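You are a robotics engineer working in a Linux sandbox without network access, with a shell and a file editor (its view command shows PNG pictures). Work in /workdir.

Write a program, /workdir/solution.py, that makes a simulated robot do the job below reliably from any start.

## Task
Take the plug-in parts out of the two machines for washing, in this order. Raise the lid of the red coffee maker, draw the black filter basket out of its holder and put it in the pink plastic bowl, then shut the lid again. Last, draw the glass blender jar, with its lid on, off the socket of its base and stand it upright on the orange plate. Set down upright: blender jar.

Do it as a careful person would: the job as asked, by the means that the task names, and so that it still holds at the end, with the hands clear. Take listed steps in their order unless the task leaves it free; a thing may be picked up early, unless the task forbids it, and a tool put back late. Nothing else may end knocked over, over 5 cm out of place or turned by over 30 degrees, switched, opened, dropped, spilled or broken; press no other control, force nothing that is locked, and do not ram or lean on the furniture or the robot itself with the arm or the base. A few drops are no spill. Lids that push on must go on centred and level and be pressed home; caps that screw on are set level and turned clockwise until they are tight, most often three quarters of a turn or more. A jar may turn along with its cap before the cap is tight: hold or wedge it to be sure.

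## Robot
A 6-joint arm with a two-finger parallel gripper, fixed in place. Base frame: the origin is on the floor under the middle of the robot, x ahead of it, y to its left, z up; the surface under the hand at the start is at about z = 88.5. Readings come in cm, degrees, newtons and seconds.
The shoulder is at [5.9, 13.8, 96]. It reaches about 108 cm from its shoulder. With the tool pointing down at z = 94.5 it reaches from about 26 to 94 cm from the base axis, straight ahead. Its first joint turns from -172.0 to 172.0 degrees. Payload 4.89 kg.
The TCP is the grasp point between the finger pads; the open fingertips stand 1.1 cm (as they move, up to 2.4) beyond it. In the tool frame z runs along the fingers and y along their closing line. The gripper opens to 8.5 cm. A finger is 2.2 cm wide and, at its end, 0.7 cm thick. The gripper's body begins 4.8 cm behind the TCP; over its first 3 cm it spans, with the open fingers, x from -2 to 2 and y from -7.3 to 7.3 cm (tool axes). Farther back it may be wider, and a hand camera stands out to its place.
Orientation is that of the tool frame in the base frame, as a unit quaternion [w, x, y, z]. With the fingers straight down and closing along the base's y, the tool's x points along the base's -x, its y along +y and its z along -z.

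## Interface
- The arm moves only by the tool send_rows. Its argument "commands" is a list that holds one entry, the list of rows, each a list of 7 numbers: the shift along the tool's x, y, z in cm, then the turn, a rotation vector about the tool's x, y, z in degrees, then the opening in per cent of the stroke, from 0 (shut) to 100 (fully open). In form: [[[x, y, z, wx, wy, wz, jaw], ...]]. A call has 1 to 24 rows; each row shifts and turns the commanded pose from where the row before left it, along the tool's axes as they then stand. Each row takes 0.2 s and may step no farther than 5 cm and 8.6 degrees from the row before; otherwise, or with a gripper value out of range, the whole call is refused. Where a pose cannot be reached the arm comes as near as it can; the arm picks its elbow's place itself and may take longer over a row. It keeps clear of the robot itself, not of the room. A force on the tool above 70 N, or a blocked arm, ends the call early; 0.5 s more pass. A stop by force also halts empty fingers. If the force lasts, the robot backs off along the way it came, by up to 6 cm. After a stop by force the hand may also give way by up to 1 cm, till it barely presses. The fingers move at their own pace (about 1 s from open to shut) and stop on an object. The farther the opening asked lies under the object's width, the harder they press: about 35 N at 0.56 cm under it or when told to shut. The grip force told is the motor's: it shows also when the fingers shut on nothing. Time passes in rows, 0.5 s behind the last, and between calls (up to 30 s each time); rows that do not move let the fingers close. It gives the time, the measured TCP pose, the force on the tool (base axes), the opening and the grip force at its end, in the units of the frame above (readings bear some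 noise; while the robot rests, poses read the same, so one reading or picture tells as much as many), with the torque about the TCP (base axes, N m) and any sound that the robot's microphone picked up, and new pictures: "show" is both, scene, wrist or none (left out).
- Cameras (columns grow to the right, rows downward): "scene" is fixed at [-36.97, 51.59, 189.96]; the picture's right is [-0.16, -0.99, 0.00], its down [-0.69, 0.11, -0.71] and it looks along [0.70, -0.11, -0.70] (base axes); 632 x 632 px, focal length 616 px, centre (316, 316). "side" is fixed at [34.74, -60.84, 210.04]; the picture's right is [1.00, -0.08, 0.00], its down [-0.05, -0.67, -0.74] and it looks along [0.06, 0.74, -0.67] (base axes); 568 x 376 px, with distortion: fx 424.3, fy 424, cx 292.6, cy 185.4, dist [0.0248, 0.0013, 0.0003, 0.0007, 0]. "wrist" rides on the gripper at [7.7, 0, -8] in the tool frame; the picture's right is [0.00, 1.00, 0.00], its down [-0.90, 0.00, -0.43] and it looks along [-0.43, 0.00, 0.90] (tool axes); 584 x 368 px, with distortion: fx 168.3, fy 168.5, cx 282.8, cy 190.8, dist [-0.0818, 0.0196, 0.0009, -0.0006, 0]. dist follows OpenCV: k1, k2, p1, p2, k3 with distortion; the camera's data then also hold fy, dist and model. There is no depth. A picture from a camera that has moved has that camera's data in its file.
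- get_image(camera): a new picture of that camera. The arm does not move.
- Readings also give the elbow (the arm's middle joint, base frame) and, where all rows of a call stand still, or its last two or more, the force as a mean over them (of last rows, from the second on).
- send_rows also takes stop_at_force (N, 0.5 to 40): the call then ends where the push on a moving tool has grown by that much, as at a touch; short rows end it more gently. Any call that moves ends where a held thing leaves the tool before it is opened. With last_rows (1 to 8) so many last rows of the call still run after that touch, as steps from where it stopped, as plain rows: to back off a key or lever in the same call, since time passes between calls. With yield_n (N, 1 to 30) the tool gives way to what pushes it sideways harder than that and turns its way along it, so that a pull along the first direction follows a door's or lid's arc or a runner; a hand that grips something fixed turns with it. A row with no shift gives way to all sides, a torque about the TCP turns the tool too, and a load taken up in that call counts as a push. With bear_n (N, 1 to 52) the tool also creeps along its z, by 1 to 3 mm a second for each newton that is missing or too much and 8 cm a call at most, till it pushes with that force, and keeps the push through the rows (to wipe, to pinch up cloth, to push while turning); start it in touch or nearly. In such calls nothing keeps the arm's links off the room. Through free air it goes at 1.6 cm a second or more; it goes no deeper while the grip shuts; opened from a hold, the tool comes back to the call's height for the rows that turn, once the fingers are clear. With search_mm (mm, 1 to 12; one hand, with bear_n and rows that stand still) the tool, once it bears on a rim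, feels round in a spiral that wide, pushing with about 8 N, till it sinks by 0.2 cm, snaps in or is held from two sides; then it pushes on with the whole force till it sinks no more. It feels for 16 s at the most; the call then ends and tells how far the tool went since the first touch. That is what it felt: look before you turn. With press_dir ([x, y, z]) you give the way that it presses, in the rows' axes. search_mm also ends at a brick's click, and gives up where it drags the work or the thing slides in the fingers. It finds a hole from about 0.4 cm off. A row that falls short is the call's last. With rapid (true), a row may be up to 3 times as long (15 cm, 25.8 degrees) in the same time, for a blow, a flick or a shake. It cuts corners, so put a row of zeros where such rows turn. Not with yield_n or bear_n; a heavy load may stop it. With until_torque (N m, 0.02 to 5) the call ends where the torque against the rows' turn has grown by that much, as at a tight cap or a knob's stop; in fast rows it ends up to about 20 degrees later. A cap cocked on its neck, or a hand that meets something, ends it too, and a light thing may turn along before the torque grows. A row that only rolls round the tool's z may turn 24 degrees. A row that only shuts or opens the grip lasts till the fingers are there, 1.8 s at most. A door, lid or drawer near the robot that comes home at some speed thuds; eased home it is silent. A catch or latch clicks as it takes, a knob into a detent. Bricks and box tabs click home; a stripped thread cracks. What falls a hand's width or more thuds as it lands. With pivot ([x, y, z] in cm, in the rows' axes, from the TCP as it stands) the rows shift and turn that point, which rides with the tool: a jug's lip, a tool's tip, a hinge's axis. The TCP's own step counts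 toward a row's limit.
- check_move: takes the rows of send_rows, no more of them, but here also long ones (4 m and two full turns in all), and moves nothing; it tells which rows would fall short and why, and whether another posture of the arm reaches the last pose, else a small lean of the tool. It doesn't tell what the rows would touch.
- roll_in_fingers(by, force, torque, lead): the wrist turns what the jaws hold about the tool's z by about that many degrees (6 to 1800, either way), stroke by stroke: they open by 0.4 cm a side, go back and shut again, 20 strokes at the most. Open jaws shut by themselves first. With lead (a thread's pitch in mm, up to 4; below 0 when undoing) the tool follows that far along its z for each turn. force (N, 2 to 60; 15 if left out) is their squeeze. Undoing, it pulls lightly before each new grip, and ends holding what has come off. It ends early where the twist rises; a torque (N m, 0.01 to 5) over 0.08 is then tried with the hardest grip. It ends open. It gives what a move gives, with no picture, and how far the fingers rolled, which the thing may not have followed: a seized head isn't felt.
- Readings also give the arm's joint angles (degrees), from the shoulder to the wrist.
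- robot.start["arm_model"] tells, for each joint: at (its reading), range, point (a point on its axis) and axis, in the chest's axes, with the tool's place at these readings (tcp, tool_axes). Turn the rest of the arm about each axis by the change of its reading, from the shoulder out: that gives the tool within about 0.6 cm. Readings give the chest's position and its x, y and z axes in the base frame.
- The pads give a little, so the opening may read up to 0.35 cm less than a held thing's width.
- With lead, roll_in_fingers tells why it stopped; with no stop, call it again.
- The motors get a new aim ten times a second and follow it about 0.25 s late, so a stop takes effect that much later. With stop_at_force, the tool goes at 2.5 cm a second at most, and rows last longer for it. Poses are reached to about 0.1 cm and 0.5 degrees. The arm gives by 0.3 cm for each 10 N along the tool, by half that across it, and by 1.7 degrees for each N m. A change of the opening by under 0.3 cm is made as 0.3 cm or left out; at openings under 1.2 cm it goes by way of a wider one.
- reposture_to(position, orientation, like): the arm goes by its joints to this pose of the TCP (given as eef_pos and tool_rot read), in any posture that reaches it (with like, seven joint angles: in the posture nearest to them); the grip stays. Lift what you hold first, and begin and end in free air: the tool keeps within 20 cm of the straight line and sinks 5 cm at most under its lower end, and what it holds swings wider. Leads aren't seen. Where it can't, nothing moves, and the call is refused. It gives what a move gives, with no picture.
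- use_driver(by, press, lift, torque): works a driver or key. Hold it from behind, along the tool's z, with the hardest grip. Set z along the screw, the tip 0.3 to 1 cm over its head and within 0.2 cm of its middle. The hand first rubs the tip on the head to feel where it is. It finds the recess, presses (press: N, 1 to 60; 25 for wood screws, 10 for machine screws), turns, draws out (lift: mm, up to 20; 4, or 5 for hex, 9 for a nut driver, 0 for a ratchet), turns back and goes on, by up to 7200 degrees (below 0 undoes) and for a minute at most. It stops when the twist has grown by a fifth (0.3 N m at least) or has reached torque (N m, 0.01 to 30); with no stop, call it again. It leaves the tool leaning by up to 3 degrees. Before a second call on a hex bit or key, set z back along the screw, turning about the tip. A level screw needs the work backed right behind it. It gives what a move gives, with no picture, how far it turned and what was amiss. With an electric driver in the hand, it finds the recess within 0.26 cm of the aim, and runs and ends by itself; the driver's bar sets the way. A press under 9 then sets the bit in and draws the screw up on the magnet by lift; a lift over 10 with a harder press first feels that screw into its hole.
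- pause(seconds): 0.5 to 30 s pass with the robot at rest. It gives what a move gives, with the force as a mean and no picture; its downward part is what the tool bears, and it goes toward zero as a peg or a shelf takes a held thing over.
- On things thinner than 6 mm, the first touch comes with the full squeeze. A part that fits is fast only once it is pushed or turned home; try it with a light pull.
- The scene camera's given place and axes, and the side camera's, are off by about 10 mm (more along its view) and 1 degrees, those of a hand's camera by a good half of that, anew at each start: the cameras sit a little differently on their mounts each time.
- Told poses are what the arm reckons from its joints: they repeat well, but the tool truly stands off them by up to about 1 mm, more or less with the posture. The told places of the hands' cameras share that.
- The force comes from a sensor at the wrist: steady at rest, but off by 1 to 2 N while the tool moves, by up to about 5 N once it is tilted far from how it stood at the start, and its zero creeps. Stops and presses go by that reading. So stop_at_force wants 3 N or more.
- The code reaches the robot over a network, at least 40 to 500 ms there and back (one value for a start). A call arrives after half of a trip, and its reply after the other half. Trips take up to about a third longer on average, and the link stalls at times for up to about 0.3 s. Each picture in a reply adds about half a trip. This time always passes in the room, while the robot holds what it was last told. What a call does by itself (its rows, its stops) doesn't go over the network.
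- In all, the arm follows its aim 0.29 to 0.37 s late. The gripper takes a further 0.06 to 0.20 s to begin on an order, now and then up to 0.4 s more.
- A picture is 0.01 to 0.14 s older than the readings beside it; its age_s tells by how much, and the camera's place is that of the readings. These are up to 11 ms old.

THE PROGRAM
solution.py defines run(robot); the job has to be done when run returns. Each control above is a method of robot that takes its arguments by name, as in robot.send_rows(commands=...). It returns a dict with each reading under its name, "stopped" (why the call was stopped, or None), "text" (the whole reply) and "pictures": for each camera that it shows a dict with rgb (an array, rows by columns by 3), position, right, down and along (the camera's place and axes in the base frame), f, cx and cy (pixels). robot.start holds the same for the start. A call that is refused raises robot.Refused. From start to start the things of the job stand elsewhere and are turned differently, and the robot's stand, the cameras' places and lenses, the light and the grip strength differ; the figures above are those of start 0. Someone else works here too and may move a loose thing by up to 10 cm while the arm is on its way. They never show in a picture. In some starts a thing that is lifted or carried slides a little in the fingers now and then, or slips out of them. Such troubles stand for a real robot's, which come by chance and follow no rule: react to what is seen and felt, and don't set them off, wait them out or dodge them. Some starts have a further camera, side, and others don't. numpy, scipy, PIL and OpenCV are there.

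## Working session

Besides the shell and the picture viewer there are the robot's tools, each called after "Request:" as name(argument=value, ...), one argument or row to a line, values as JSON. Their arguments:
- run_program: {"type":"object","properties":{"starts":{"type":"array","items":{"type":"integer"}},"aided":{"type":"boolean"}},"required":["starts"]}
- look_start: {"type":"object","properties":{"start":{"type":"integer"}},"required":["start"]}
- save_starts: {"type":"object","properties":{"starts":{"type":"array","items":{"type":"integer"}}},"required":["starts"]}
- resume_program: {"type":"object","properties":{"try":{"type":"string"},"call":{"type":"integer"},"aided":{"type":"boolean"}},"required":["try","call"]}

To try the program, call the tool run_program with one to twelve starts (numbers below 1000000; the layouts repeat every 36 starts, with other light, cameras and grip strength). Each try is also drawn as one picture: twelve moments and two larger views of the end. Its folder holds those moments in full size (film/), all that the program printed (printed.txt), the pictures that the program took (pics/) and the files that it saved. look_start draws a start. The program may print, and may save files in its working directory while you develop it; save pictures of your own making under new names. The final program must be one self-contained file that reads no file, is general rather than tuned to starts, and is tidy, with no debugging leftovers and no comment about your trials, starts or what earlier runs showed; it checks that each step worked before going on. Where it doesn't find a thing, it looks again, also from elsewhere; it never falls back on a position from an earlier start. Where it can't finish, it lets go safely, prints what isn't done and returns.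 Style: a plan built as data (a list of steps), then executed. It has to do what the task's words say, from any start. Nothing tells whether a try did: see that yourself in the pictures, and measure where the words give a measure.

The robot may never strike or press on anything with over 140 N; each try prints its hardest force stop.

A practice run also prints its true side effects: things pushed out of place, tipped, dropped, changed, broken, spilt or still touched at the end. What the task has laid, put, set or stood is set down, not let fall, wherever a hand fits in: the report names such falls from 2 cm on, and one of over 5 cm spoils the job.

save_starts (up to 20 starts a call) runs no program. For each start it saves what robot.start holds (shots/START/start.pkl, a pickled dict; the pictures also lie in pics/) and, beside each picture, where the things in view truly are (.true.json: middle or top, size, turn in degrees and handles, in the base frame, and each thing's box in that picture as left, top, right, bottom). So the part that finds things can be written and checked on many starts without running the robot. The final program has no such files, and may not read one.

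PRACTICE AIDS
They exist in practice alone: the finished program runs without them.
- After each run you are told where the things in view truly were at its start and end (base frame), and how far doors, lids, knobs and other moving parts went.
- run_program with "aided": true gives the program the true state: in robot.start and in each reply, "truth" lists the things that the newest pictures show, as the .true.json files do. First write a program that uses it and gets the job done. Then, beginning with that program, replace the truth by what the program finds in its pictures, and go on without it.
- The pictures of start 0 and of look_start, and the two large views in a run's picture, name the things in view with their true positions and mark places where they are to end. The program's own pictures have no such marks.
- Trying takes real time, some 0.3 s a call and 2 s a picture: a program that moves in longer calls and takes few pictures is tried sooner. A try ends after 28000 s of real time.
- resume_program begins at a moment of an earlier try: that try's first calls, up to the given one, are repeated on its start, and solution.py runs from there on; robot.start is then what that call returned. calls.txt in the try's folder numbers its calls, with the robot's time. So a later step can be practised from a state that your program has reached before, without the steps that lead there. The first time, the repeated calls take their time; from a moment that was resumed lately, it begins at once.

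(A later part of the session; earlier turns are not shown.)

View /workdir/dev/m1.png

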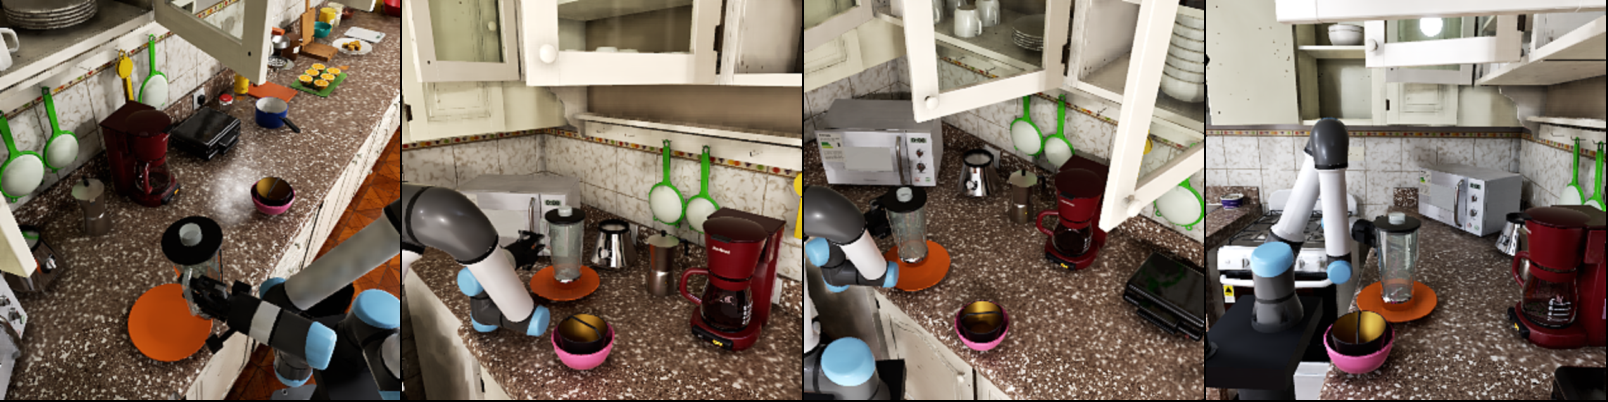

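```bash
cd /workdir; ls . src dev; wc -l src/*; cat src/a_geometry.py src/b_camera.py src/c_shapes.py
```

```text
.:
dev
pics
runs
shots
solution.py
src
start0

dev:
base.py
build.sh
cal0.py
cal1.py
cam.py
col.py
crops.py
ed.py
g1.py
geo.py
geo2.py
geo3.py
geo4.py
geo5.py
geo6.py
geo7.py
harness.py
lib.py
m1.png
m2.png
m_scene0.png
m_wrist0.png
meas.py
mock.py
mock2.py
mont.py
mover.py
sh.py
show.py
src_pinch
t1.py
t2.py
t3.py
t4.py
t5.py
t6.py
t7.py
t8.py
tab.py
tab2.py
x1.py
x10.py
x11.py
x12.py
x2.py
x3.py
x4.py
x5.py
x6.py
x7.py
x8.py
x9.py

src:
a_geometry.py
b_camera.py
c_shapes.py
d_arm.py
e_steps.py
f_plan.py
   68 src/a_geometry.py
  118 src/b_camera.py
  193 src/c_shapes.py
  182 src/d_arm.py
  489 src/e_steps.py
   50 src/f_plan.py
 1100 total
"""Take the filter basket and the blender jar out of their machines for washing.

Lengths are in cm, angles in degrees and forces in N, all in the robot's base frame.
The things are found with the wrist camera, by fitting their shapes to the pictures.
"""
from collections import namedtuple
from contextlib import suppress

import cv2
import numpy as np
from scipy.ndimage import map_coordinates
from scipy.optimize import least_squares
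from scipy.spatial.transform import Rotation

UP = np.array([0.0, 0.0, 1.0])


class Trouble(Exception):
    """A step did not work."""


# ---------------------------------------------------------------- geometry

def unit(v):
    return v / np.linalg.norm(v, axis=-1, keepdims=True)


def heading(angle):
    """Level unit vectors at these angles from the base's x."""
    a = np.radians(angle)
    return np.stack([np.cos(a), np.sin(a), np.zeros_like(a)], axis=-1)


def bearing(v):
    return np.degrees(np.arctan2(v[..., 1], v[..., 0]))


def level(v):
    return v * [1.0, 1.0, 0.0]


def wrap(angle):
    return (angle + 180) % 360 - 180


def turn(axis, angle):
    return Rotation.from_rotvec(np.radians(angle) * np.asarray(axis, float)).as_matrix()


def tool_axes(yaw, pitch, roll=0.0):
    """Tool frame with the fingers down (pitch 0) or raised towards yaw (level at 90)."""
    return turn(UP, yaw) @ turn([0, 1, 0], -pitch) @ np.diag([-1.0, 1.0, -1.0]) @ turn(UP, roll)


def steps(reach, step):
    return np.arange(-reach, reach + step / 2, step)


def grid(middle, reach, step):
    """Level square grid of points round a middle."""
    x, y = np.meshgrid(steps(reach, step), steps(reach, step))
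    return middle + np.stack([x.ravel(), y.ravel(), np.zeros(x.size)], axis=-1)


def ramp(x, zero, one):
    return np.clip((x - zero) / (one - zero), 0, 1)


# ---------------------------------------------------------------- pictures

class View:
    """One picture with its camera, split into the colour layers that tell the things apart."""

    def __init__(self, picture, on_wrist=True):
        self.told_place = np.array(picture["position"], float)
        told = np.column_stack([picture["right"], picture["down"], picture["along"]])
        self.told_axes = Rotation.from_matrix(told).as_matrix()
        self.focal = np.array([picture["f"], picture.get("fy", picture["f"])], float)
        self.centre = np.array([picture["cx"], picture["cy"]], float) - 0.5
        self.dist = np.array(picture.get("dist", np.zeros(5)), float)
        self.shift(np.zeros(6))
        self.rgb = np.asarray(picture["rgb"], np.uint8)
        self.clear = self.beside_gripper() if on_wrist else np.ones(self.rgb.shape[:2], bool)
        self.layers = self.split()
        self.marks = None

    def shift(self, offset):
        """Put the camera off its told place by [x, y, z, turns about x, y, z] in its own axes."""
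        self.place = self.told_place + self.told_axes @ offset[:3]
        self.axes = self.told_axes @ Rotation.from_rotvec(np.radians(offset[3:])).as_matrix()

    def beside_gripper(self):
        rows, columns = np.indices(self.rgb.shape[:2])
        x = (columns - self.centre[0]) / self.focal[0]
        y = (rows - self.centre[1]) / self.focal[1]
        return (y < 0.11) | (np.abs(x) > 0.5 + 1.15 * y)

    def split(self):
        r, g, b = cv2.split(cv2.GaussianBlur(self.rgb.astype(np.float32), (0, 0), 0.7))
        excess = np.maximum(r - np.minimum(g, b), 0)
        purity, hue = excess / (r + 6), (b - g) / (excess + 3)
        layers = {
            "red": ramp(purity, 0.42, 0.62) * ramp(hue, -0.22, -0.12) * ramp(hue, 0.24, 0.14),
            "pink": ramp(purity, 0.25, 0.42) * ramp(hue, 0.07, 0.15) * ramp(hue, 1.1, 0.9),
            "orange": ramp(purity, 0.55, 0.72) * ramp(hue, -0.72, -0.6) * ramp(hue, -0.14, -0.24),
            "gold": ramp(purity, 0.3, 0.6) * ramp(hue, -0.15, -0.3),
            "dark": -np.log((r + g + b) / 3 + 10),
            "cool": np.minimum(np.log((g + 10) / (r + 10)), 0.2) / 0.06,
        }
        return {name: np.where(self.clear, layer, np.nan).astype(np.float32)
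                for name, layer in layers.items()}

    def project(self, points):
        local = (points - self.place) @ self.axes
        depth = np.maximum(local[..., 2], 1e-3)
        x, y = local[..., 0] / depth, local[..., 1] / depth
        r2 = np.minimum(x * x + y * y, 9)
        k1, k2, p1, p2, k3 = self.dist
        gain = 1 + r2 * (k1 + r2 * (k2 + r2 * k3))
        bent = np.stack([x * gain + 2 * p1 * x * y + p2 * (r2 + 2 * x * x),
                         y * gain + 2 * p2 * x * y + p1 * (r2 + 2 * y * y)], axis=-1)
        return bent * self.focal + self.centre

    def rays(self, pixels):
        """Directions of these pixels in the camera's own axes."""
        matrix = np.diag([*self.focal, 1.0])
        matrix[:2, 2] = self.centre
        flat = cv2.undistortPointsIter(np.reshape(pixels, (-1, 1, 2)), matrix, self.dist, None, None,
                                       (cv2.TERM_CRITERIA_COUNT, 30, 0)).reshape(-1, 2)
        return unit(np.column_stack([flat, np.ones(len(flat))]))

    def sample(self, layer, points):
        """The layer's values at points in the room; NaN where the picture doesn't show them."""
        pixels = np.clip(self.project(points), -9, 9999)
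        return map_coordinates(self.layers[layer], [pixels[..., 1], pixels[..., 0]],
                               order=1, cval=np.nan, prefilter=False)

    def contrast(self, layer, inside, outside, full=1.0):
        """By how much the layer is stronger at the inside points than at their partners outside."""
        return np.clip((self.sample(layer, inside) - self.sample(layer, outside)) / full, -1, 1)

    def landmarks(self):
        """Pixel directions and descriptors of the picture's distinct spots."""
        if self.marks is None:
            grey = cv2.cvtColor(self.rgb, cv2.COLOR_RGB2GRAY)
            finder = cv2.SIFT_create(contrastThreshold=0.02, enable_precise_upscale=True)
            spots, descriptors = finder.detectAndCompute(grey, self.clear.astype(np.uint8))
            enough = len(spots) > 1
            self.marks = (self.rays([s.pt for s in spots]), descriptors) if enough else ()
        return self.marks


def ray_miss(first, second, rays_first, rays_second):
    """By how many pixels matched rays of two views miss each other."""
    a, b = rays_first @ first.axes.T, rays_second @ second.axes.T
    base = unit(second.place - first.place)
    across_a, across_b = np.cross(base, a), np.cross(base, b)
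    spread = np.sqrt(np.sum(across_a ** 2 + across_b ** 2, axis=1))
    return first.focal[0] * np.sum(across_a * b, axis=1) / spread


def mount_offset(views):
    """How the wrist camera sits off its told place: so that the rays of matched spots meet."""
    pairs = []
    for i, first in enumerate(views):
        for second in views[:i]:
            apart = np.linalg.norm(first.place - second.place)
            if not (2 < apart < 45 and first.landmarks() and second.landmarks()):
                continue
            (rays_a, marks_a), (rays_b, marks_b) = first.landmarks(), second.landmarks()
            found = [best for best, next_best in cv2.BFMatcher().knnMatch(marks_a, marks_b, k=2)
                     if best.distance < 0.75 * next_best.distance]
            a, b = rays_a[[m.queryIdx for m in found]], rays_b[[m.trainIdx for m in found]]
            near = np.abs(ray_miss(first, second, a, b)) < 5
            pairs.append((first, second, a[near], b[near]))

    def misses(offset):
        for view in views:
            view.shift(offset)
        return np.concatenate([ray_miss(*pair) / 0.4 for pair in pairs] + [offset / 0.5])

    offset = least_squares(misses, np.zeros(6), loss="cauchy").x
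    misses(offset)
    return offset


# ---------------------------------------------------------------- shapes of the things

COUNTER = 88.5
HOLDER_Z, HOLDER_RADIUS = (109.5, 118.0), (5.7, 7.25)
LOGO_Z = 114.8
HINGE_BACK, HINGE_Z = 12.46, 118.8
LID_RADIUS, TAB_END, TAB_WIDTH = 7.9, 21.7, 4.2
BAIL_Z, BAIL_HEIGHT = 117.4, 9.2
BASKET_RADIUS, BASKET_HEIGHT = 5.6, 8.1
BOWL_RADIUS, BOWL_Z, BOWL_FLOOR = 7.7, 94.8, 89.2
PLATE_RADIUS, PLATE_Z, PLATE_FLOOR = 11.6, 90.3, 89.1
JAR_FOOT_Z = 102.0
JAR_WALL_Z, JAR_WALL_RADIUS = (106.0, 124.0), (4.45, 5.85)
JAR_LID_Z, JAR_LID_RADIUS = 125.9, 6.5
COLLAR_Z, COLLAR_RADIUS = 102.4, 5.7
BAR_RADIUS = 9.4

# A cue pairs points just inside and just outside an edge of a round thing. Each point is
# (radius, angle from the side that faces the camera, height); 90 degrees is the silhouette.
Cue = namedtuple("Cue", "layer inside outside")
FLANKS = np.array([[-90.0], [90.0]])
ALL_ROUND = np.arange(0.0, 360.0, 10.0)
NEAR_SIDE = np.arange(-60.0, 61.0, 20.0)


def edge(layer, radius, angles, z, gap):
    return Cue(layer, (radius - gap, angles, z), (radius + gap, angles, z))


def bowl_shape(gap):
    return [edge("pink", BOWL_RADIUS, ALL_ROUND, BOWL_Z, gap)]


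def filled_bowl_shape(gap):
    return [Cue("pink", (BOWL_RADIUS - min(gap, 0.45), ALL_ROUND, BOWL_Z), (BOWL_RADIUS + gap, ALL_ROUND, BOWL_Z))]


def plate_shape(gap):
    return [edge("orange", PLATE_RADIUS, ALL_ROUND, PLATE_Z, gap)]


def basket_shape(gap):
    return [edge("gold", BASKET_RADIUS, ALL_ROUND, BOWL_FLOOR + BASKET_HEIGHT, gap)]


def holder_shape(gap):
    z = np.linspace(110.0, 117.0, 8)
    front = np.interp(116.5, HOLDER_Z, HOLDER_RADIUS)
    return [edge("red", np.interp(z, HOLDER_Z, HOLDER_RADIUS), FLANKS, z, gap),
            Cue("red", (front, NEAR_SIDE, 116.5), (0.0, NEAR_SIDE, 124.0))]


def jar_shape(gap, foot=JAR_FOOT_Z):
    drop = JAR_FOOT_Z - foot
    z, lid = np.linspace(113.0, 122.0, 7), JAR_LID_Z - drop
    return [edge("cool", np.interp(z, JAR_WALL_Z, JAR_WALL_RADIUS), FLANKS, z - drop, gap),
            edge("dark", JAR_LID_RADIUS, FLANKS, lid + np.array([-0.15, 0.15]), gap),
            Cue("dark", (JAR_LID_RADIUS - 0.5, NEAR_SIDE, lid), (JAR_LID_RADIUS, NEAR_SIDE, lid - 3)),
            Cue("dark", (JAR_LID_RADIUS - 0.5, NEAR_SIDE, lid), (JAR_LID_RADIUS, NEAR_SIDE + 180, lid + 1.5))]


def standing_jar_shape(gap):
    return jar_shape(gap, PLATE_FLOOR)


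def blender_shape(gap):
    collar = (COLLAR_RADIUS, NEAR_SIDE, COLLAR_Z)
    return jar_shape(gap) + [Cue("dark", collar, (COLLAR_RADIUS - 1.5, NEAR_SIDE, COLLAR_Z + 3))]


def round_points(view, middles, spec):
    radius, angle, z = (a.ravel() for a in np.broadcast_arrays(*spec))
    away = level(view.place - middles)
    distance = np.linalg.norm(away, axis=1, keepdims=True) + 1e-6
    narrowing = np.degrees(np.arcsin(np.minimum(radius / distance, 0.5)))
    around = bearing(away)[:, None] + angle - np.sin(np.radians(angle)) * narrowing
    return middles[:, None] + radius[:, None] * heading(around) + z[:, None] * UP


def pooled(contrasts, views_needed):
    """Mean over views and points; what is seen in fewer views than needed counts for less."""
    stack = np.stack(contrasts)
    seen = np.sum(np.isfinite(stack), axis=(0, 2))
    return np.nansum(stack, axis=(0, 2)) / np.maximum(seen, views_needed * stack.shape[2])


def fit_of(shape, views, middles, gap, views_needed):
    return np.mean([pooled([view.contrast(cue.layer, round_points(view, middles, cue.inside),
                                          round_points(view, middles, cue.outside))
                            for view in views], views_needed) for cue in shape(gap)], axis=0)


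def peak(candidates, scores):
    """The middle of the best candidates, and the best score."""
    best = np.max(scores)
    weights = np.maximum(scores - (best - 0.03 * abs(best) - 1e-9), 0)
    return np.average(candidates, axis=0, weights=weights), best


def locate(shape, views, middle, reach, views_needed=1.0):
    """Where within reach of the middle the round shape fits the views best, and how well (0 to 1)."""
    middle = level(np.asarray(middle, float))
    for step, gap in ((2.0, 2.0), (0.5, 1.0)):
        middles = grid(middle, reach, step)
        middle, reach = middles[np.argmax(fit_of(shape, views, middles, gap, views_needed))], 3 * step
    middles = grid(middle, 1.0, 0.1)
    middle, _ = peak(middles, fit_of(shape, views, middles, 0.35, views_needed))
    return middle, fit_of(shape, views, middle[None], 1.0, views_needed)[0]


def logo_side(views, axis):
    """The bearing of the white logo on the holder's front, and how clearly it shows."""
    def on_holder(angles, z):
        return axis + np.interp(z, HOLDER_Z, HOLDER_RADIUS) * heading(angles) + z * UP

    def fit(view, sides):
        letters, ends = sides[:, None] + steps(16, 4), sides[:, None] + np.array([-23, 23])
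        band = np.minimum(*(view.contrast("red", on_holder(letters, LOGO_Z + rise), on_holder(letters, LOGO_Z))
                            for rise in (-1.4, 1.4)))
        band = np.hstack([band, view.contrast("red", on_holder(ends, LOGO_Z),
                                              on_holder(sides[:, None] + np.array([-15, 15]), LOGO_Z))])
        facing = np.abs(wrap(sides - bearing(view.place - axis))) < 45
        return np.where(facing[:, None], band, np.nan)

    sides = bearing(views[-1].place - axis) + steps(90, 0.5)
    return peak(sides, pooled([fit(view, sides) for view in views], 1.0))


def bar_fit(views, bars):
    """How well an upright glass bar at each of these places fits the views."""
    spine = bars[:, None] + np.linspace(113.0, 121.0, 17)[:, None] * UP
    fits = []
    for view in views:
        side = np.cross(UP, unit(level(bars - view.place)))[:, None]
        flanks = [pooled([view.contrast("cool", spine + way * 0.45 * side, spine + way * 1.2 * side)], 0.6)
                  for way in (-1, 1)]
        fits.append(np.minimum(*flanks) + 0.25 * (flanks[0] + flanks[1]))
    return np.mean(fits, axis=0) / 1.5


def handle_side(views, axis):
    """The bearing of the jar's handle from its axis, and how clearly it shows."""
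    sides = np.arange(0.0, 360.0, 2.0)
    rough = sides[np.argmax(bar_fit(views, axis + BAR_RADIUS * heading(sides)))]
    sides = rough + steps(8, 0.25)
    return peak(sides, bar_fit(views, axis + BAR_RADIUS * heading(sides)))


def bail_lie(views, axis):
    """The direction of the basket's bail across the holder (0 to 180), and how clearly it shows."""
    angles, offsets = (a.ravel() for a in np.meshgrid(np.arange(0.0, 180.0, 1.0), steps(0.6, 0.15)))
    along, across = heading(angles)[:, None], heading(angles + 90)[:, None]
    spine = axis + BAIL_Z * UP + offsets[:, None, None] * across + steps(3.5, 0.25)[:, None] * along
    flanks = [pooled([view.contrast("cool", spine, spine + way * 0.8 * across, 7) for view in views], 0.5)
              for way in (-1, 1)]
    doubled, fit = peak(heading(2 * angles), np.minimum(*flanks))
    return bearing(doubled) / 2 % 180, fit


class CoffeeMaker:
    """The machine's pose: the axis of its holder, and the heading from its front to its hinge."""

    def __init__(self, axis, yaw):
        self.axis, self.yaw = axis, yaw
        self.back, self.left = heading(yaw), heading(yaw + 90)

    def ahead(self, distance, z):
        return self.axis - distance * self.back + z * UP

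    def on_lid(self, angle, along, above=0.0, aside=0.0):
        """A point that rides with the lid when it is raised by this angle, measured from the hinge."""
        angle, along, above, aside = (np.asarray(a, float)[..., None] for a in (angle, along, above, aside))
        cos, sin = np.cos(np.radians(angle)), np.sin(np.radians(angle))
        return (self.ahead(-HINGE_BACK, HINGE_Z) + along * (sin * UP - cos * self.back)
                + above * (cos * UP + sin * self.back) + aside * self.left)

    def raised_lid(self, views):
        """The angle and sideways offset of the lid when it stands up, and how clearly it shows."""
        def outline(gap):
            rim = heading(np.concatenate([np.arange(25.0, 91.0, 5.0), -np.arange(25.0, 91.0, 5.0)]))
            disc = [HINGE_BACK, 0] + (LID_RADIUS + gap) * rim[:, :2]
            tab_end = [(TAB_END + gap, aside) for aside in steps(1.5, 0.5)]
            tab_sides = [(TAB_END - back, way * (TAB_WIDTH / 2 + gap)) for back in (0.4, 0.9) for way in (-1, 1)]
            return np.vstack([disc, tab_end, tab_sides]).T

        angles, offsets = (a.reshape(-1, 1) for a in np.meshgrid(np.arange(25.0, 90.0, 0.5), steps(1.5, 0.1)))
        inside, outside = (self.on_lid(angles, along, 0, aside + offsets)
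                           for along, aside in (outline(-0.3), outline(0.3)))
        fits = pooled([view.contrast("dark", inside, outside, 1.5) for view in views], 0.8)
        (angle, offset), fit = peak(np.hstack([angles, offsets]), fits)
        return angle, offset, fit
```

```bash
cd /workdir; cat src/d_arm.py src/f_plan.py
```

```text
# ---------------------------------------------------------------- the arm

Pose = namedtuple("Pose", "place axes")
JOINTS = [0, 1, 3, 4, 5, 6]
FINGERTIP, FINGER_HALF_WIDTH, WRIST_BEHIND = 2.4, 1.1, 24.2


class Slipped(Trouble):
    """What was held has left the fingers."""


class FellShort(Trouble):
    """The arm does not reach where it was sent."""


def with_tip(point, axes, tip):
    """The pose that brings this point of the tool (tool axes) to a point of the room."""
    return Pose(point - axes @ np.asarray(tip, float), axes)


class Load(namedtuple("Load", "axes foot")):
    """A thing in the hand: the tool's axes in which it is upright, and its foot in those axes."""

    def at(self, point):
        return with_tip(point, self.axes, self.foot)

    @property
    def forward(self):
        return unit(level(self.axes[:, 2]))

    def swung(self, angle):
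        return Load(turn(UP, angle) @ self.axes, self.foot)

    def tilted(self, angle):
        """With the fingers raised by this angle."""
        return Load(turn(np.cross(self.forward, UP), angle) @ self.axes, self.foot)


def between(start, end, share):
    swing = Rotation.from_matrix(start.axes.T @ end.axes).as_rotvec()
    return Pose(start.place + share * (end.place - start.place),
                start.axes @ Rotation.from_rotvec(share * swing).as_matrix())


def apart(start, end):
    return (np.linalg.norm(end.place - start.place),
            np.degrees(Rotation.from_matrix(start.axes.T @ end.axes).magnitude()))


class Linkage:
    """The arm's geometry, to tell beforehand how comfortably it reaches a pose."""

    def __init__(self, start):
        model = start["arm_model"]
        chest, chest_axes = np.array(start["chest position"]), np.array(start["chest axes"]).T
        self.zero = np.array(model["at"])[JOINTS]
        self.low, self.high = np.array(model["range"])[JOINTS].T
        self.points = np.array(model["point"])[JOINTS] @ chest_axes.T + chest
        self.directions = unit(np.array(model["axis"])[JOINTS]) @ chest_axes.T
        tool = Rotation.from_matrix(chest_axes @ np.array(model["tool_axes"]).T).as_matrix()
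        self.tool = Pose(chest_axes @ np.array(model["tcp"]) + chest, tool)
        self.foot = level(self.points[0])

    def forward(self, joints):
        """The tool's pose, and how it changes with each joint."""
        axes, shift, points, directions = np.eye(3), np.zeros(3), [], []
        for point, direction, angle in zip(self.points, self.directions, joints - self.zero):
            points.append(axes @ point + shift)
            directions.append(axes @ direction)
            swing = cv2.Rodrigues(direction * np.radians(angle))[0]
            axes, shift = axes @ swing, shift + axes @ (point - swing @ point)
        pose = Pose(axes @ self.tool.place + shift, axes @ self.tool.axes)
        return pose, np.vstack([np.cross(directions, pose.place - points).T, 30 * np.array(directions).T])

    def solve(self, goal, joints):
        for _ in range(40):
            pose, slope = self.forward(joints)
            miss = np.concatenate([goal.place - pose.place, 30 * cv2.Rodrigues(goal.axes @ pose.axes.T)[0].ravel()])
            if np.linalg.norm(miss) < 0.05:
                return joints
            change = np.degrees(np.linalg.solve(slope.T @ slope + 0.5 * np.eye(6), slope.T @ miss))
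            joints = np.clip(joints + change * min(1, 20 / np.abs(change).max()), self.low, self.high)
        return None

    def strain(self, joints, poses):
        """How far into the margins of its joints the arm gets on straight ways through the poses."""
        worst, start = 0.0, self.forward(joints)[0]
        for end in poses:
            for share in np.linspace(0.2, 1, 5):
                joints = self.solve(between(start, end, share), joints)
                if joints is None:
                    return np.inf
                waist, shoulder, elbow, tilt, wrist, roll = joints
                to_body = [-98 - waist, np.interp(waist, [20, 40, 75, 120], [-36, -15, -11, 5]) - shoulder]
                over = [(-18 - shoulder) / 2, (elbow - 138) / 2, 28 - elbow, tilt - 262, abs(wrist - 90) - 50, abs(roll) - 150,
                        *np.multiply(to_body, 2)]
                worst = max(worst, np.sum(np.maximum(over, 0)))
            start = end
        return worst


class Arm:
    """Straight moves, the grip and the wrist camera."""

    def __init__(self, robot):
        self.robot, self.linkage = robot, Linkage(robot.start)
        self.jaw, self.mount, self.views = 100.0, np.zeros(6), []
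        self.read(robot.start)

    def read(self, reply):
        w, x, y, z = reply["tool_rot"]
        self.pose = Pose(np.array(reply["eef_pos"], float), Rotation.from_quat([x, y, z, w]).as_matrix())
        self.joints = np.array(reply["joint angles"], float)[JOINTS]
        self.force = np.array(reply.get("mean force") or reply["wrist_force"], float)
        self.moment, self.width = np.array(reply["moment"], float), reply["width"]

    def shifted(self, shift):
        return Pose(self.pose.place + shift, self.pose.axes)

    def strain(self, *poses):
        return self.linkage.strain(self.joints, poses)

    def send(self, rows, **options):
        reply = self.robot.send_rows(commands=[[[*map(float, row), float(self.jaw)] for row in rows]], **options)
        self.read(reply)
        if "left the tool" in (reply["stopped"] or ""):
            raise Slipped("what was held has left the fingers")
        return reply

    def move(self, *poses, step=4.0, feel=None, jaw=None):
        """Go straight through the poses, step cm a row. With feel, stop at a touch of that force and tell so."""
        if jaw is not None:
            self.jaw = jaw
        rows, here = [], self.pose
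        for goal in poses:
            distance, angle = apart(here, goal)
            count = int(np.ceil(max(distance / step, angle / min(7.0, 2.5 * step), 1e-3)))
            way = [between(here, goal, i / count) for i in range(count + 1)]
            rows += [np.concatenate([a.axes.T @ (b.place - a.place),
                                     Rotation.from_matrix(a.axes.T @ b.axes).as_rotvec(degrees=True)])
                     for a, b in zip(way, way[1:])]
            here = goal
        for first in range(0, len(rows), 24):
            reply = self.send(rows[first:first + 24], **({"stop_at_force": feel} if feel else {}))
            if feel and "force" in (reply["stopped"] or ""):
                return True
            if reply["stopped"]:
                raise Trouble(f"the arm was {reply['stopped']}")
            if "out of reach" in reply["text"]:
                break
        distance, angle = apart(self.pose, here)
        if distance > 2 or angle > 5:
            raise FellShort("the arm fell short of its goal")
        return False

    def grip(self, jaw):
        """Set the opening in per cent; gives the width at which the fingers came to rest."""
        self.jaw = jaw
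        self.send([np.zeros(6)])
        return self.width

    def weigh(self):
        """Stand still for a steady reading; gives the upward force on the tool."""
        self.send([np.zeros(6)] * 3)
        return self.force[2]

    def look(self, *poses, jaw=None, step=4.0):
        """The wrist camera's view, after going through the poses as far as the arm gets."""
        with suppress(FellShort):
            self.move(*poses, jaw=jaw, step=step)
        view = View(self.send([np.zeros(6)], show="wrist")["pictures"]["wrist"])
        view.shift(self.mount)
        if self.jaw == 100:
            self.views.append(view)
        return view

    def calibrate(self):
        self.mount = mount_offset(self.views[-20:])
        for view in self.views:
            view.shift(self.mount)


# ---------------------------------------------------------------- the plan

Step = namedtuple("Step", "name act worked tries")

PLAN = [
    Step("find the machines, the bowl and the plate", survey, all_found, 1),
    Step("measure the coffee maker", measure_coffee_maker, lambda job: job.machine is not None, 2),
    Step("raise the coffee maker's lid", raise_lid, lid_is_up, 3),
    Step("put the filter basket in the bowl", move_basket, basket_is_in_bowl, 4),
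    Step("shut the coffee maker's lid", shut_lid, lid_is_shut, 3),
    Step("find the plate again", look_at_plate, lambda job: True, 2),
    Step("stand the blender jar on the plate", move_jar, jar_is_on_plate, 3),
]


def free_hand(job):
    """Set down and let go of what is still held, then back away; tells whether the hand is free."""
    arm = job.arm
    for _ in range(3):
        with suppress(Trouble, arm.robot.Refused):
            if job.let_go:
                job.let_go(job)
            if arm.pose.place[2] < 122:
                arm.move(arm.shifted(-3 * arm.pose.axes[:, 2]), step=1, feel=6)
                arm.move(Pose(level(arm.pose.place) + 122 * UP, arm.pose.axes), step=1.5, feel=6)
            break
    return job.let_go is None


def carry_out(job, step):
    for _ in range(step.tries):
        try:
            step.act(job)
            if step.worked(job):
                return True
            print(f"{step.name}: the check shows that it did not work")
        except (Trouble, job.arm.robot.Refused) as trouble:
            print(f"{step.name}: {trouble}")
            if not free_hand(job):
                break
    return False


def run(robot):
    job = Job(robot)
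    for number, step in enumerate(PLAN):
        if not carry_out(job, step):
            print("Not done: " + "; ".join(left.name for left in PLAN[number:]))
            return
        print(f"Done: {step.name}")
```

```bash
cd /workdir; sed -n 1,380p src/e_steps.py
```

```text
# ---------------------------------------------------------------- finding the things

Target = namedtuple("Target", "name shape good_fit")
HOLDER = Target("coffee maker", holder_shape, 0.45)
BLENDER = Target("blender", blender_shape, 0.45)
BOWL = Target("bowl", bowl_shape, 0.4)
PLATE = Target("plate", plate_shape, 0.4)


class Job:
    """The arm, and what is known about the things so far."""

    def __init__(self, robot):
        self.arm = Arm(robot)
        self.places = {}
        self.machine = None
        self.lid_home = False
        self.unloaded = np.zeros(3)
        self.let_go = None

    def bearing_of(self, place):
        return float(bearing(place - self.arm.linkage.foot))

    def near_base(self, azimuth, radius, z, pitch, roll=0.0):
        """A pose close to the robot, with the tool raised outwards."""
        return Pose(self.arm.linkage.foot + radius * heading(azimuth) + z * UP, tool_axes(azimuth, pitch, roll))

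    def swing_to(self, azimuth, radius, z, pitch, roll=0.0):
        """Poses that lead round the robot to one close to it."""
        start = self.bearing_of(self.arm.pose.place)
        count = int(abs(azimuth - start) // 45)
        on_the_way = np.linspace(start, azimuth, count + 2)[1:-1]
        return ([self.near_base(a, 54, 123, 36) for a in on_the_way]
                + [self.near_base(azimuth, radius, z, pitch, roll)])

    def spot(self, target, views, near, reach, views_needed=1.0):
        """Note where the views show the target; tells whether they do."""
        place, fit = locate(target.shape, views, near, reach, views_needed)
        if fit >= target.good_fit:
            self.places[target] = place
        return fit >= target.good_fit

    def find(self, target, lookouts, views_needed=0.4, step=2.5):
        """Look for the target round its last place, from one lookout after the other."""
        for pose in lookouts:
            if self.arm.strain(pose) < 15:
                if self.spot(target, [self.arm.look(pose, step=step)], self.places[target], 14, views_needed):
                    return self.places[target]
        raise Trouble(f"the {target.name} is not to be seen")


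def facing(place, yaw, distance, z, pitch):
    """A pose at a distance from a place, with the tool raised towards it."""
    return Pose(place - distance * heading(yaw) + z * UP, tool_axes(yaw, pitch))


def survey(job):
    """Sweep the counter with the wrist camera, and more widely for what is still missing."""
    arm = job.arm
    arm.move(Pose(level(arm.pose.place) + 120 * UP, arm.pose.axes), jaw=100)
    here = job.bearing_of(arm.pose.place)
    arm.move(job.near_base(here, 48, 122, 35))
    way = 1 if here < 0 else -1
    sweeps = [[(-40 * way, 133, 64, 0), (0, 133, 64, 0), (40 * way, 133, 64, 0),
               (25 * way, 120, 20, 35), (-25 * way, 120, 20, -35)],
              [(-60 * way, 120, 22, 0), (-20 * way, 129, 55, 0), (20 * way, 129, 55, 0), (60 * way, 120, 22, 0)],
              [(70 * way, 133, 64, 0), (0, 120, 10, 0), (-70 * way, 133, 64, 0)]]
    for sweep in sweeps:
        for azimuth, z, pitch, roll in sweep:
            arm.look(*job.swing_to(azimuth, 52 if pitch > 45 else 44, z, pitch, roll))
        arm.calibrate()
        for target, views_needed in ((HOLDER, 1.5), (BLENDER, 1.5), (BOWL, 0.7), (PLATE, 0.7)):
            job.spot(target, arm.views, arm.linkage.foot + 30 * heading(0), 90, views_needed)
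        if all_found(job):
            return


def all_found(job):
    return all(target in job.places for target in (HOLDER, BLENDER, BOWL, PLATE))


# ---------------------------------------------------------------- the coffee maker's lid

def measure_coffee_maker(job):
    """Look at the machine from both sides and from its front, for its axis and its heading."""
    arm, views = job.arm, []
    arm.move(*job.swing_to(job.bearing_of(job.places[HOLDER]), 52, 125, 45), jaw=100)
    for aside in (-22, 25, 0):
        rough = job.places[HOLDER]
        views.append(arm.look(facing(rough, job.bearing_of(rough) + aside, 22, 129.5, 54)))
        job.spot(HOLDER, views + arm.views[:-len(views)] * (len(views) < 2), rough, 16)
    arm.calibrate()
    if not job.spot(HOLDER, views, job.places[HOLDER], 6):
        raise Trouble("the coffee maker is not to be seen")
    side, fit = logo_side(views, job.places[HOLDER])
    if fit < 0.4:
        raise Trouble("the coffee maker's front is not to be seen")
    views.append(arm.look(front_lookout(CoffeeMaker(job.places[HOLDER], side + 180))))
    job.spot(HOLDER, views, job.places[HOLDER], 2)
    job.machine = CoffeeMaker(job.places[HOLDER], logo_side(views, job.places[HOLDER])[0] + 180)


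def front_lookout(machine):
    return Pose(machine.ahead(14, 126), tool_axes(machine.yaw - 5, 62))


def see_lid(job):
    """The angle and sideways offset of the lid; the angle is None if the lid does not stand up."""
    machine = job.machine
    view = job.arm.look(Pose(machine.ahead(12, 136), tool_axes(machine.yaw - 3, 82)), jaw=100)
    angle, offset, fit = machine.raised_lid([view])
    return (angle, offset) if fit > 0.25 else (None, 0.0)


def raise_lid(job):
    """Put the shut fingertips under the lid's tab and push it up along its arc."""
    arm, machine = job.arm, job.machine
    axes = tool_axes(machine.yaw - 8, 80)

    def under(angle, along):
        return with_tip(machine.on_lid(angle, along, -0.3), axes, [-FINGER_HALF_WIDTH, 0, FINGERTIP])

    arm.move(front_lookout(machine), under(-1, 25), jaw=0)
    arm.move(under(-1, 20.7), step=1, feel=6)
    arc = [under(angle, np.interp(angle, [5, 14], [20.7, 19.3])) for angle in np.linspace(2, 79, 21)]
    arm.move(*arc, step=2, feel=10)
    arm.move(arm.shifted(-4 * machine.back))


def lid_is_up(job):
    angle, _ = see_lid(job)
    return angle is not None and angle > 70


def pull_lid_forward(job, angle, offset):
    """Pinch the tab by its sides and draw the lid half way down, where the fingers get behind it."""
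    arm, machine = job.arm, job.machine
    axes = tool_axes(machine.yaw, 85)

    def at_tab(angle, short=1.1):
        return with_tip(machine.on_lid(angle, 21.0, 0, offset), axes, [0, 0, short])

    arm.move(at_tab(angle, 8), jaw=85)
    arm.move(at_tab(angle), step=1.5, feel=6)
    arm.grip(49)
    with suppress(Slipped):
        arm.move(*map(at_tab, np.linspace(angle, 45, 10)[1:]), step=1.5, feel=15)
    arm.grip(85)
    arm.move(arm.shifted(-5 * machine.back))


def shut_lid(job):
    """Bring the lid down along its arc with the shut fingertips and press it home."""
    arm, machine = job.arm, job.machine
    arm.move(Pose(machine.ahead(20, 128), tool_axes(machine.yaw - 10, 55)), jaw=100)
    angle, offset = see_lid(job)
    if angle is not None and angle > 48:
        pull_lid_forward(job, angle, offset)
        if (see_lid(job)[0] or 0) > 50:
            raise Trouble("the lid did not come forward")
    axes, tip = tool_axes(machine.yaw - 5, 78), np.array([FINGER_HALF_WIDTH, 0, FINGERTIP])

    def over(angle, along=20.0):
        return with_tip(machine.on_lid(angle, along, 0.4), axes, tip)

    arm.move(over(44, 27), jaw=0)
    arm.move(over(54, 24), over(54), feel=8, step=2)
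    arm.move(*map(over, np.linspace(50, 6, 12)), step=2, feel=8)
    touched = arm.move(over(-3), step=0.4, feel=5)
    job.lid_home = touched and (arm.pose.place + arm.pose.axes @ tip)[2] < HINGE_Z + 1.2
    arm.move(arm.shifted(3 * UP), front_lookout(machine))


def lid_is_shut(job):
    return job.lid_home and see_lid(job)[0] is None


# ---------------------------------------------------------------- the filter basket

BAIL_IN_FINGERS = [0, 0, 1.0]


def across_bail(machine, bail, pitch):
    """Tool axes that lean away from the raised lid and close across the bail, the camera left or in front."""
    fingers = tool_axes(machine.yaw, pitch)[:, 2]
    closing = unit(np.cross(fingers, heading(bail)))
    if np.cross(closing, fingers) @ heading(machine.yaw + 125) < 0:
        closing = -closing
    return np.column_stack([np.cross(closing, fingers), closing, fingers])


def draw_basket(job):
    """Take the basket by its bail and draw it out of the holder, clear of the raised lid."""
    arm, machine = job.arm, job.machine
    view = arm.look(Pose(machine.ahead(10, 131), tool_axes(machine.yaw, 58)),
                    Pose(machine.ahead(0, 124.5), tool_axes(machine.yaw, 40)), jaw=100)
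    bail, fit = bail_lie([view], machine.axis)
    if fit < 0.25:
        arm.move(Pose(machine.ahead(12, 131), tool_axes(machine.yaw, 58)))
        raise Trouble("the basket's bail is not to be seen in the holder")

    def at_bail(pitch, rise=0.0, ahead=0.0):
        return with_tip(machine.ahead(ahead, BAIL_Z + rise), across_bail(machine, bail, pitch), BAIL_IN_FINGERS)

    arm.move(at_bail(42, 7, 2.5), at_bail(30, 3.5, 2), jaw=30)
    arm.move(at_bail(30), step=1, feel=6)
    job.let_go = put_basket_aside
    if not 0.3 < arm.grip(0) < 1.2:
        raise Slipped("the fingers missed the bail")
    arm.move(at_bail(30, 4), at_bail(38, 7, 1), at_bail(52, 11.8, 2.5), step=1.5, feel=10)
    arm.move(at_bail(52, 11.8, 17), step=2.5)
    return across_bail(machine, bail, 30)


def lower_basket(job, axes):
    """Carry the basket over the bowl, wherever that now stands, and set it down in it."""
    arm = job.arm

    def over_bowl(height, aside=0.0):
        point = job.places[BOWL] + (BOWL_FLOOR + BAIL_HEIGHT + height) * UP
        return with_tip(point - aside * unit(level(axes[:, 0])), axes, BAIL_IN_FINGERS)

    def cost(swing):
        nonlocal axes
        axes = turn(UP, swing) @ upright
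        return arm.strain(over_bowl(19, 8), over_bowl(0)) + abs(swing) / 10

    upright = axes
    axes = turn(UP, min(range(-100, 41, 20), key=cost)) @ upright
    job.find(BOWL, [over_bowl(19, aside) for aside in (8, 18, -4)])
    for _ in range(4):
        aim = job.places[BOWL]
        arm.move(over_bowl(14), step=2.5)
        if np.linalg.norm(job.find(BOWL, [over_bowl(8), over_bowl(14, 8), over_bowl(19, 18)]) - aim) > 2:
            continue
        arm.move(over_bowl(8), step=2)
        if not arm.move(over_bowl(2.5), step=1, feel=4):
            arm.move(over_bowl(-1.5), step=0.3, feel=3)
        if arm.pose.place[2] < over_bowl(2.5).place[2]:
            return
        arm.move(arm.shifted(8 * UP), step=2)
    raise Trouble("the basket does not go down into the bowl")


def leave_bail(job):
    arm = job.arm
    job.let_go = None
    arm.grip(30)
    arm.move(arm.shifted(-4 * arm.pose.axes[:, 2]), step=1, feel=4)


def put_basket_aside(job):
    arm = job.arm
    if arm.grip(0) > 0.3:
        arm.move(Pose(level(arm.pose.place) + (COUNTER + 6) * UP, arm.pose.axes), step=0.5, feel=5)
    leave_bail(job)


def move_basket(job):
    lower_basket(job, draw_basket(job))
    leave_bail(job)


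def basket_is_in_bowl(job):
    arm, axes = job.arm, job.arm.pose.axes
    above = level(arm.pose.place)
    view = arm.look(Pose(above + 120 * UP, axes))
    bowl, bowl_fit = locate(filled_bowl_shape, [view], job.places[BOWL], 12, 0.5)
    basket, basket_fit = locate(basket_shape, [view], bowl, 2, 0.5)
    return bowl_fit > 0.4 and basket_fit > 0.2 and np.linalg.norm(basket - bowl) < 3


# ---------------------------------------------------------------- the blender jar

# The jar is too heavy to be pinched by its handle. Both fingers go through the handle, one above
# the other, and spread: the jar then hangs on the upper finger and leans against the lower one.
HOOK_Z, HOOK_PITCH, HOOK_SKEW = 117.4, 80, 3
HOOK_INSIDE_BAR, HOOK_SLACK, CARRY_TILT = 2.3, 0.4, 12
SLIM_JAW, SPREAD_JAW = 30, 75
FREE_LEAN, LOADED_LEAN = 3, 7.5
JAR_WEIGHT, JAR_MOMENT = 9.4, 0.55
CARRY_HEIGHT, GENTLY = 15, 1.5


def look_at_plate(job):
    """See the plate again with an empty hand."""
    azimuth = job.bearing_of(job.places[PLATE])
    job.arm.move(*job.swing_to(azimuth, 50, 120, 12), jaw=100)
    job.find(PLATE, [job.near_base(azimuth + aside, radius, 120, pitch)
                     for aside, radius, pitch in ((0, 48, 8), (-20, 52, 22), (20, 52, 22), (0, 48, -10))], 0.6)


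def measure_jar(job):
    """Look at the blender from three sides; gives its views and the bearing of the jar's handle."""
    arm, views = job.arm, []
    arm.move(*job.swing_to(job.bearing_of(job.places[BLENDER]), 57, 124, 42), jaw=100)
    for aside in (28, 4, -20):
        rough = job.places[BLENDER]
        views.append(arm.look(facing(rough, job.bearing_of(rough) + aside, 20, 133, 64)))
        job.spot(BLENDER, views, rough, 12)
    arm.calibrate()
    if not job.spot(BLENDER, views, job.places[BLENDER], 4):
        raise Trouble("the blender jar is not to be seen")
    handle, fit = handle_side(views, job.places[BLENDER])
    if fit < 0.25:
        raise Trouble("the jar's handle is not to be seen")
    return views, handle


def roll_of(axes):
    """+1 if the rolled tool has its camera on the left, -1 if on the right."""
    return np.sign(np.cross(axes[:, 2], axes[:, 0])[2])


def hook_jar(job):
    """Put the fingers through the jar's handle and spread them; gives the load as it will hang."""
    arm = job.arm
    views, handle = measure_jar(job)
    side = np.sign(wrap(handle - job.bearing_of(job.places[BLENDER])))
    yaw = handle - side * (90 - HOOK_SKEW)
    bar = job.places[BLENDER] + BAR_RADIUS * heading(handle)

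    def in_handle(depth, rise=0.0, lean=FREE_LEAN):
        place = bar - HOOK_INSIDE_BAR * heading(handle) + depth * heading(yaw) + (HOOK_Z + rise) * UP
        return Pose(place, tool_axes(yaw, HOOK_PITCH, side * (90 - lean)))

    arm.move(in_handle(-17, 6), jaw=SLIM_JAW)
    for depth in (-12, -6):
        views.append(arm.look(in_handle(depth), step=2.5))
        bars = grid(bar, 1.0, 0.05)
        bar, _ = peak(bars, bar_fit(views, bars))
    if bar_fit(views[-1:], bar[None])[0] < 0.15:
        arm.move(in_handle(-17, 6), step=2.5)
        raise Trouble("the jar's handle is not where it was")
    arm.move(in_handle(-5), step=1)
    job.let_go = slide_out_of_handle
    if arm.move(in_handle(-0.7), step=0.4, feel=5) and apart(arm.pose, in_handle(-0.7))[0] > 1:
        raise Trouble("the fingers met the jar's handle")
    job.let_go = leave_handle
    arm.grip(SPREAD_JAW)
    arm.move(in_handle(0), step=0.3, feel=6)
    hooked = in_handle(0, HOOK_SLACK, LOADED_LEAN)
    foot = bar - BAR_RADIUS * heading(handle) + JAR_FOOT_Z * UP
    return Load(hooked.axes, hooked.axes.T @ (foot - hooked.place)), foot


def draw_jar(job):
    """Lift the jar straight off its socket, lean it back on the hand and draw it away from its base."""
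    arm = job.arm
    jar, foot = hook_jar(job)
    arm.weigh()
    job.unloaded = arm.pose.axes.T @ arm.moment
    job.let_go = lambda job: return_jar(job, jar.at(foot - HOOK_SLACK * UP))
    arm.move(jar.at(foot), step=0.2, feel=25)
    if arm.move(jar.at(foot + 2.5 * UP), step=0.4, feel=25):
        raise Trouble("the jar does not come off its socket")
    check_jar_hangs(job)
    job.let_go = put_jar_aside
    leaning = jar.tilted(CARRY_TILT)
    arm.move(leaning.at(foot + 4.5 * UP), step=0.8)
    arm.move(leaning.at(foot + 4.5 * UP - 15 * jar.forward), step=GENTLY)
    return jar


def return_jar(job, seated):
    job.arm.move(seated, step=0.3, feel=2 * JAR_WEIGHT)
    leave_handle(job)


def check_jar_hangs(job):
    """The hanging jar twists the hand; gives the upward force on the tool."""
    arm = job.arm
    force = arm.weigh()
    if abs((arm.pose.axes.T @ arm.moment - job.unloaded)[2]) < JAR_MOMENT / 2:
        job.let_go = leave_handle
        raise Slipped("the jar is not on the fingers")
    return force


def jar_over(job, jar, heights, ahead=0.0, aside=0.0):
```

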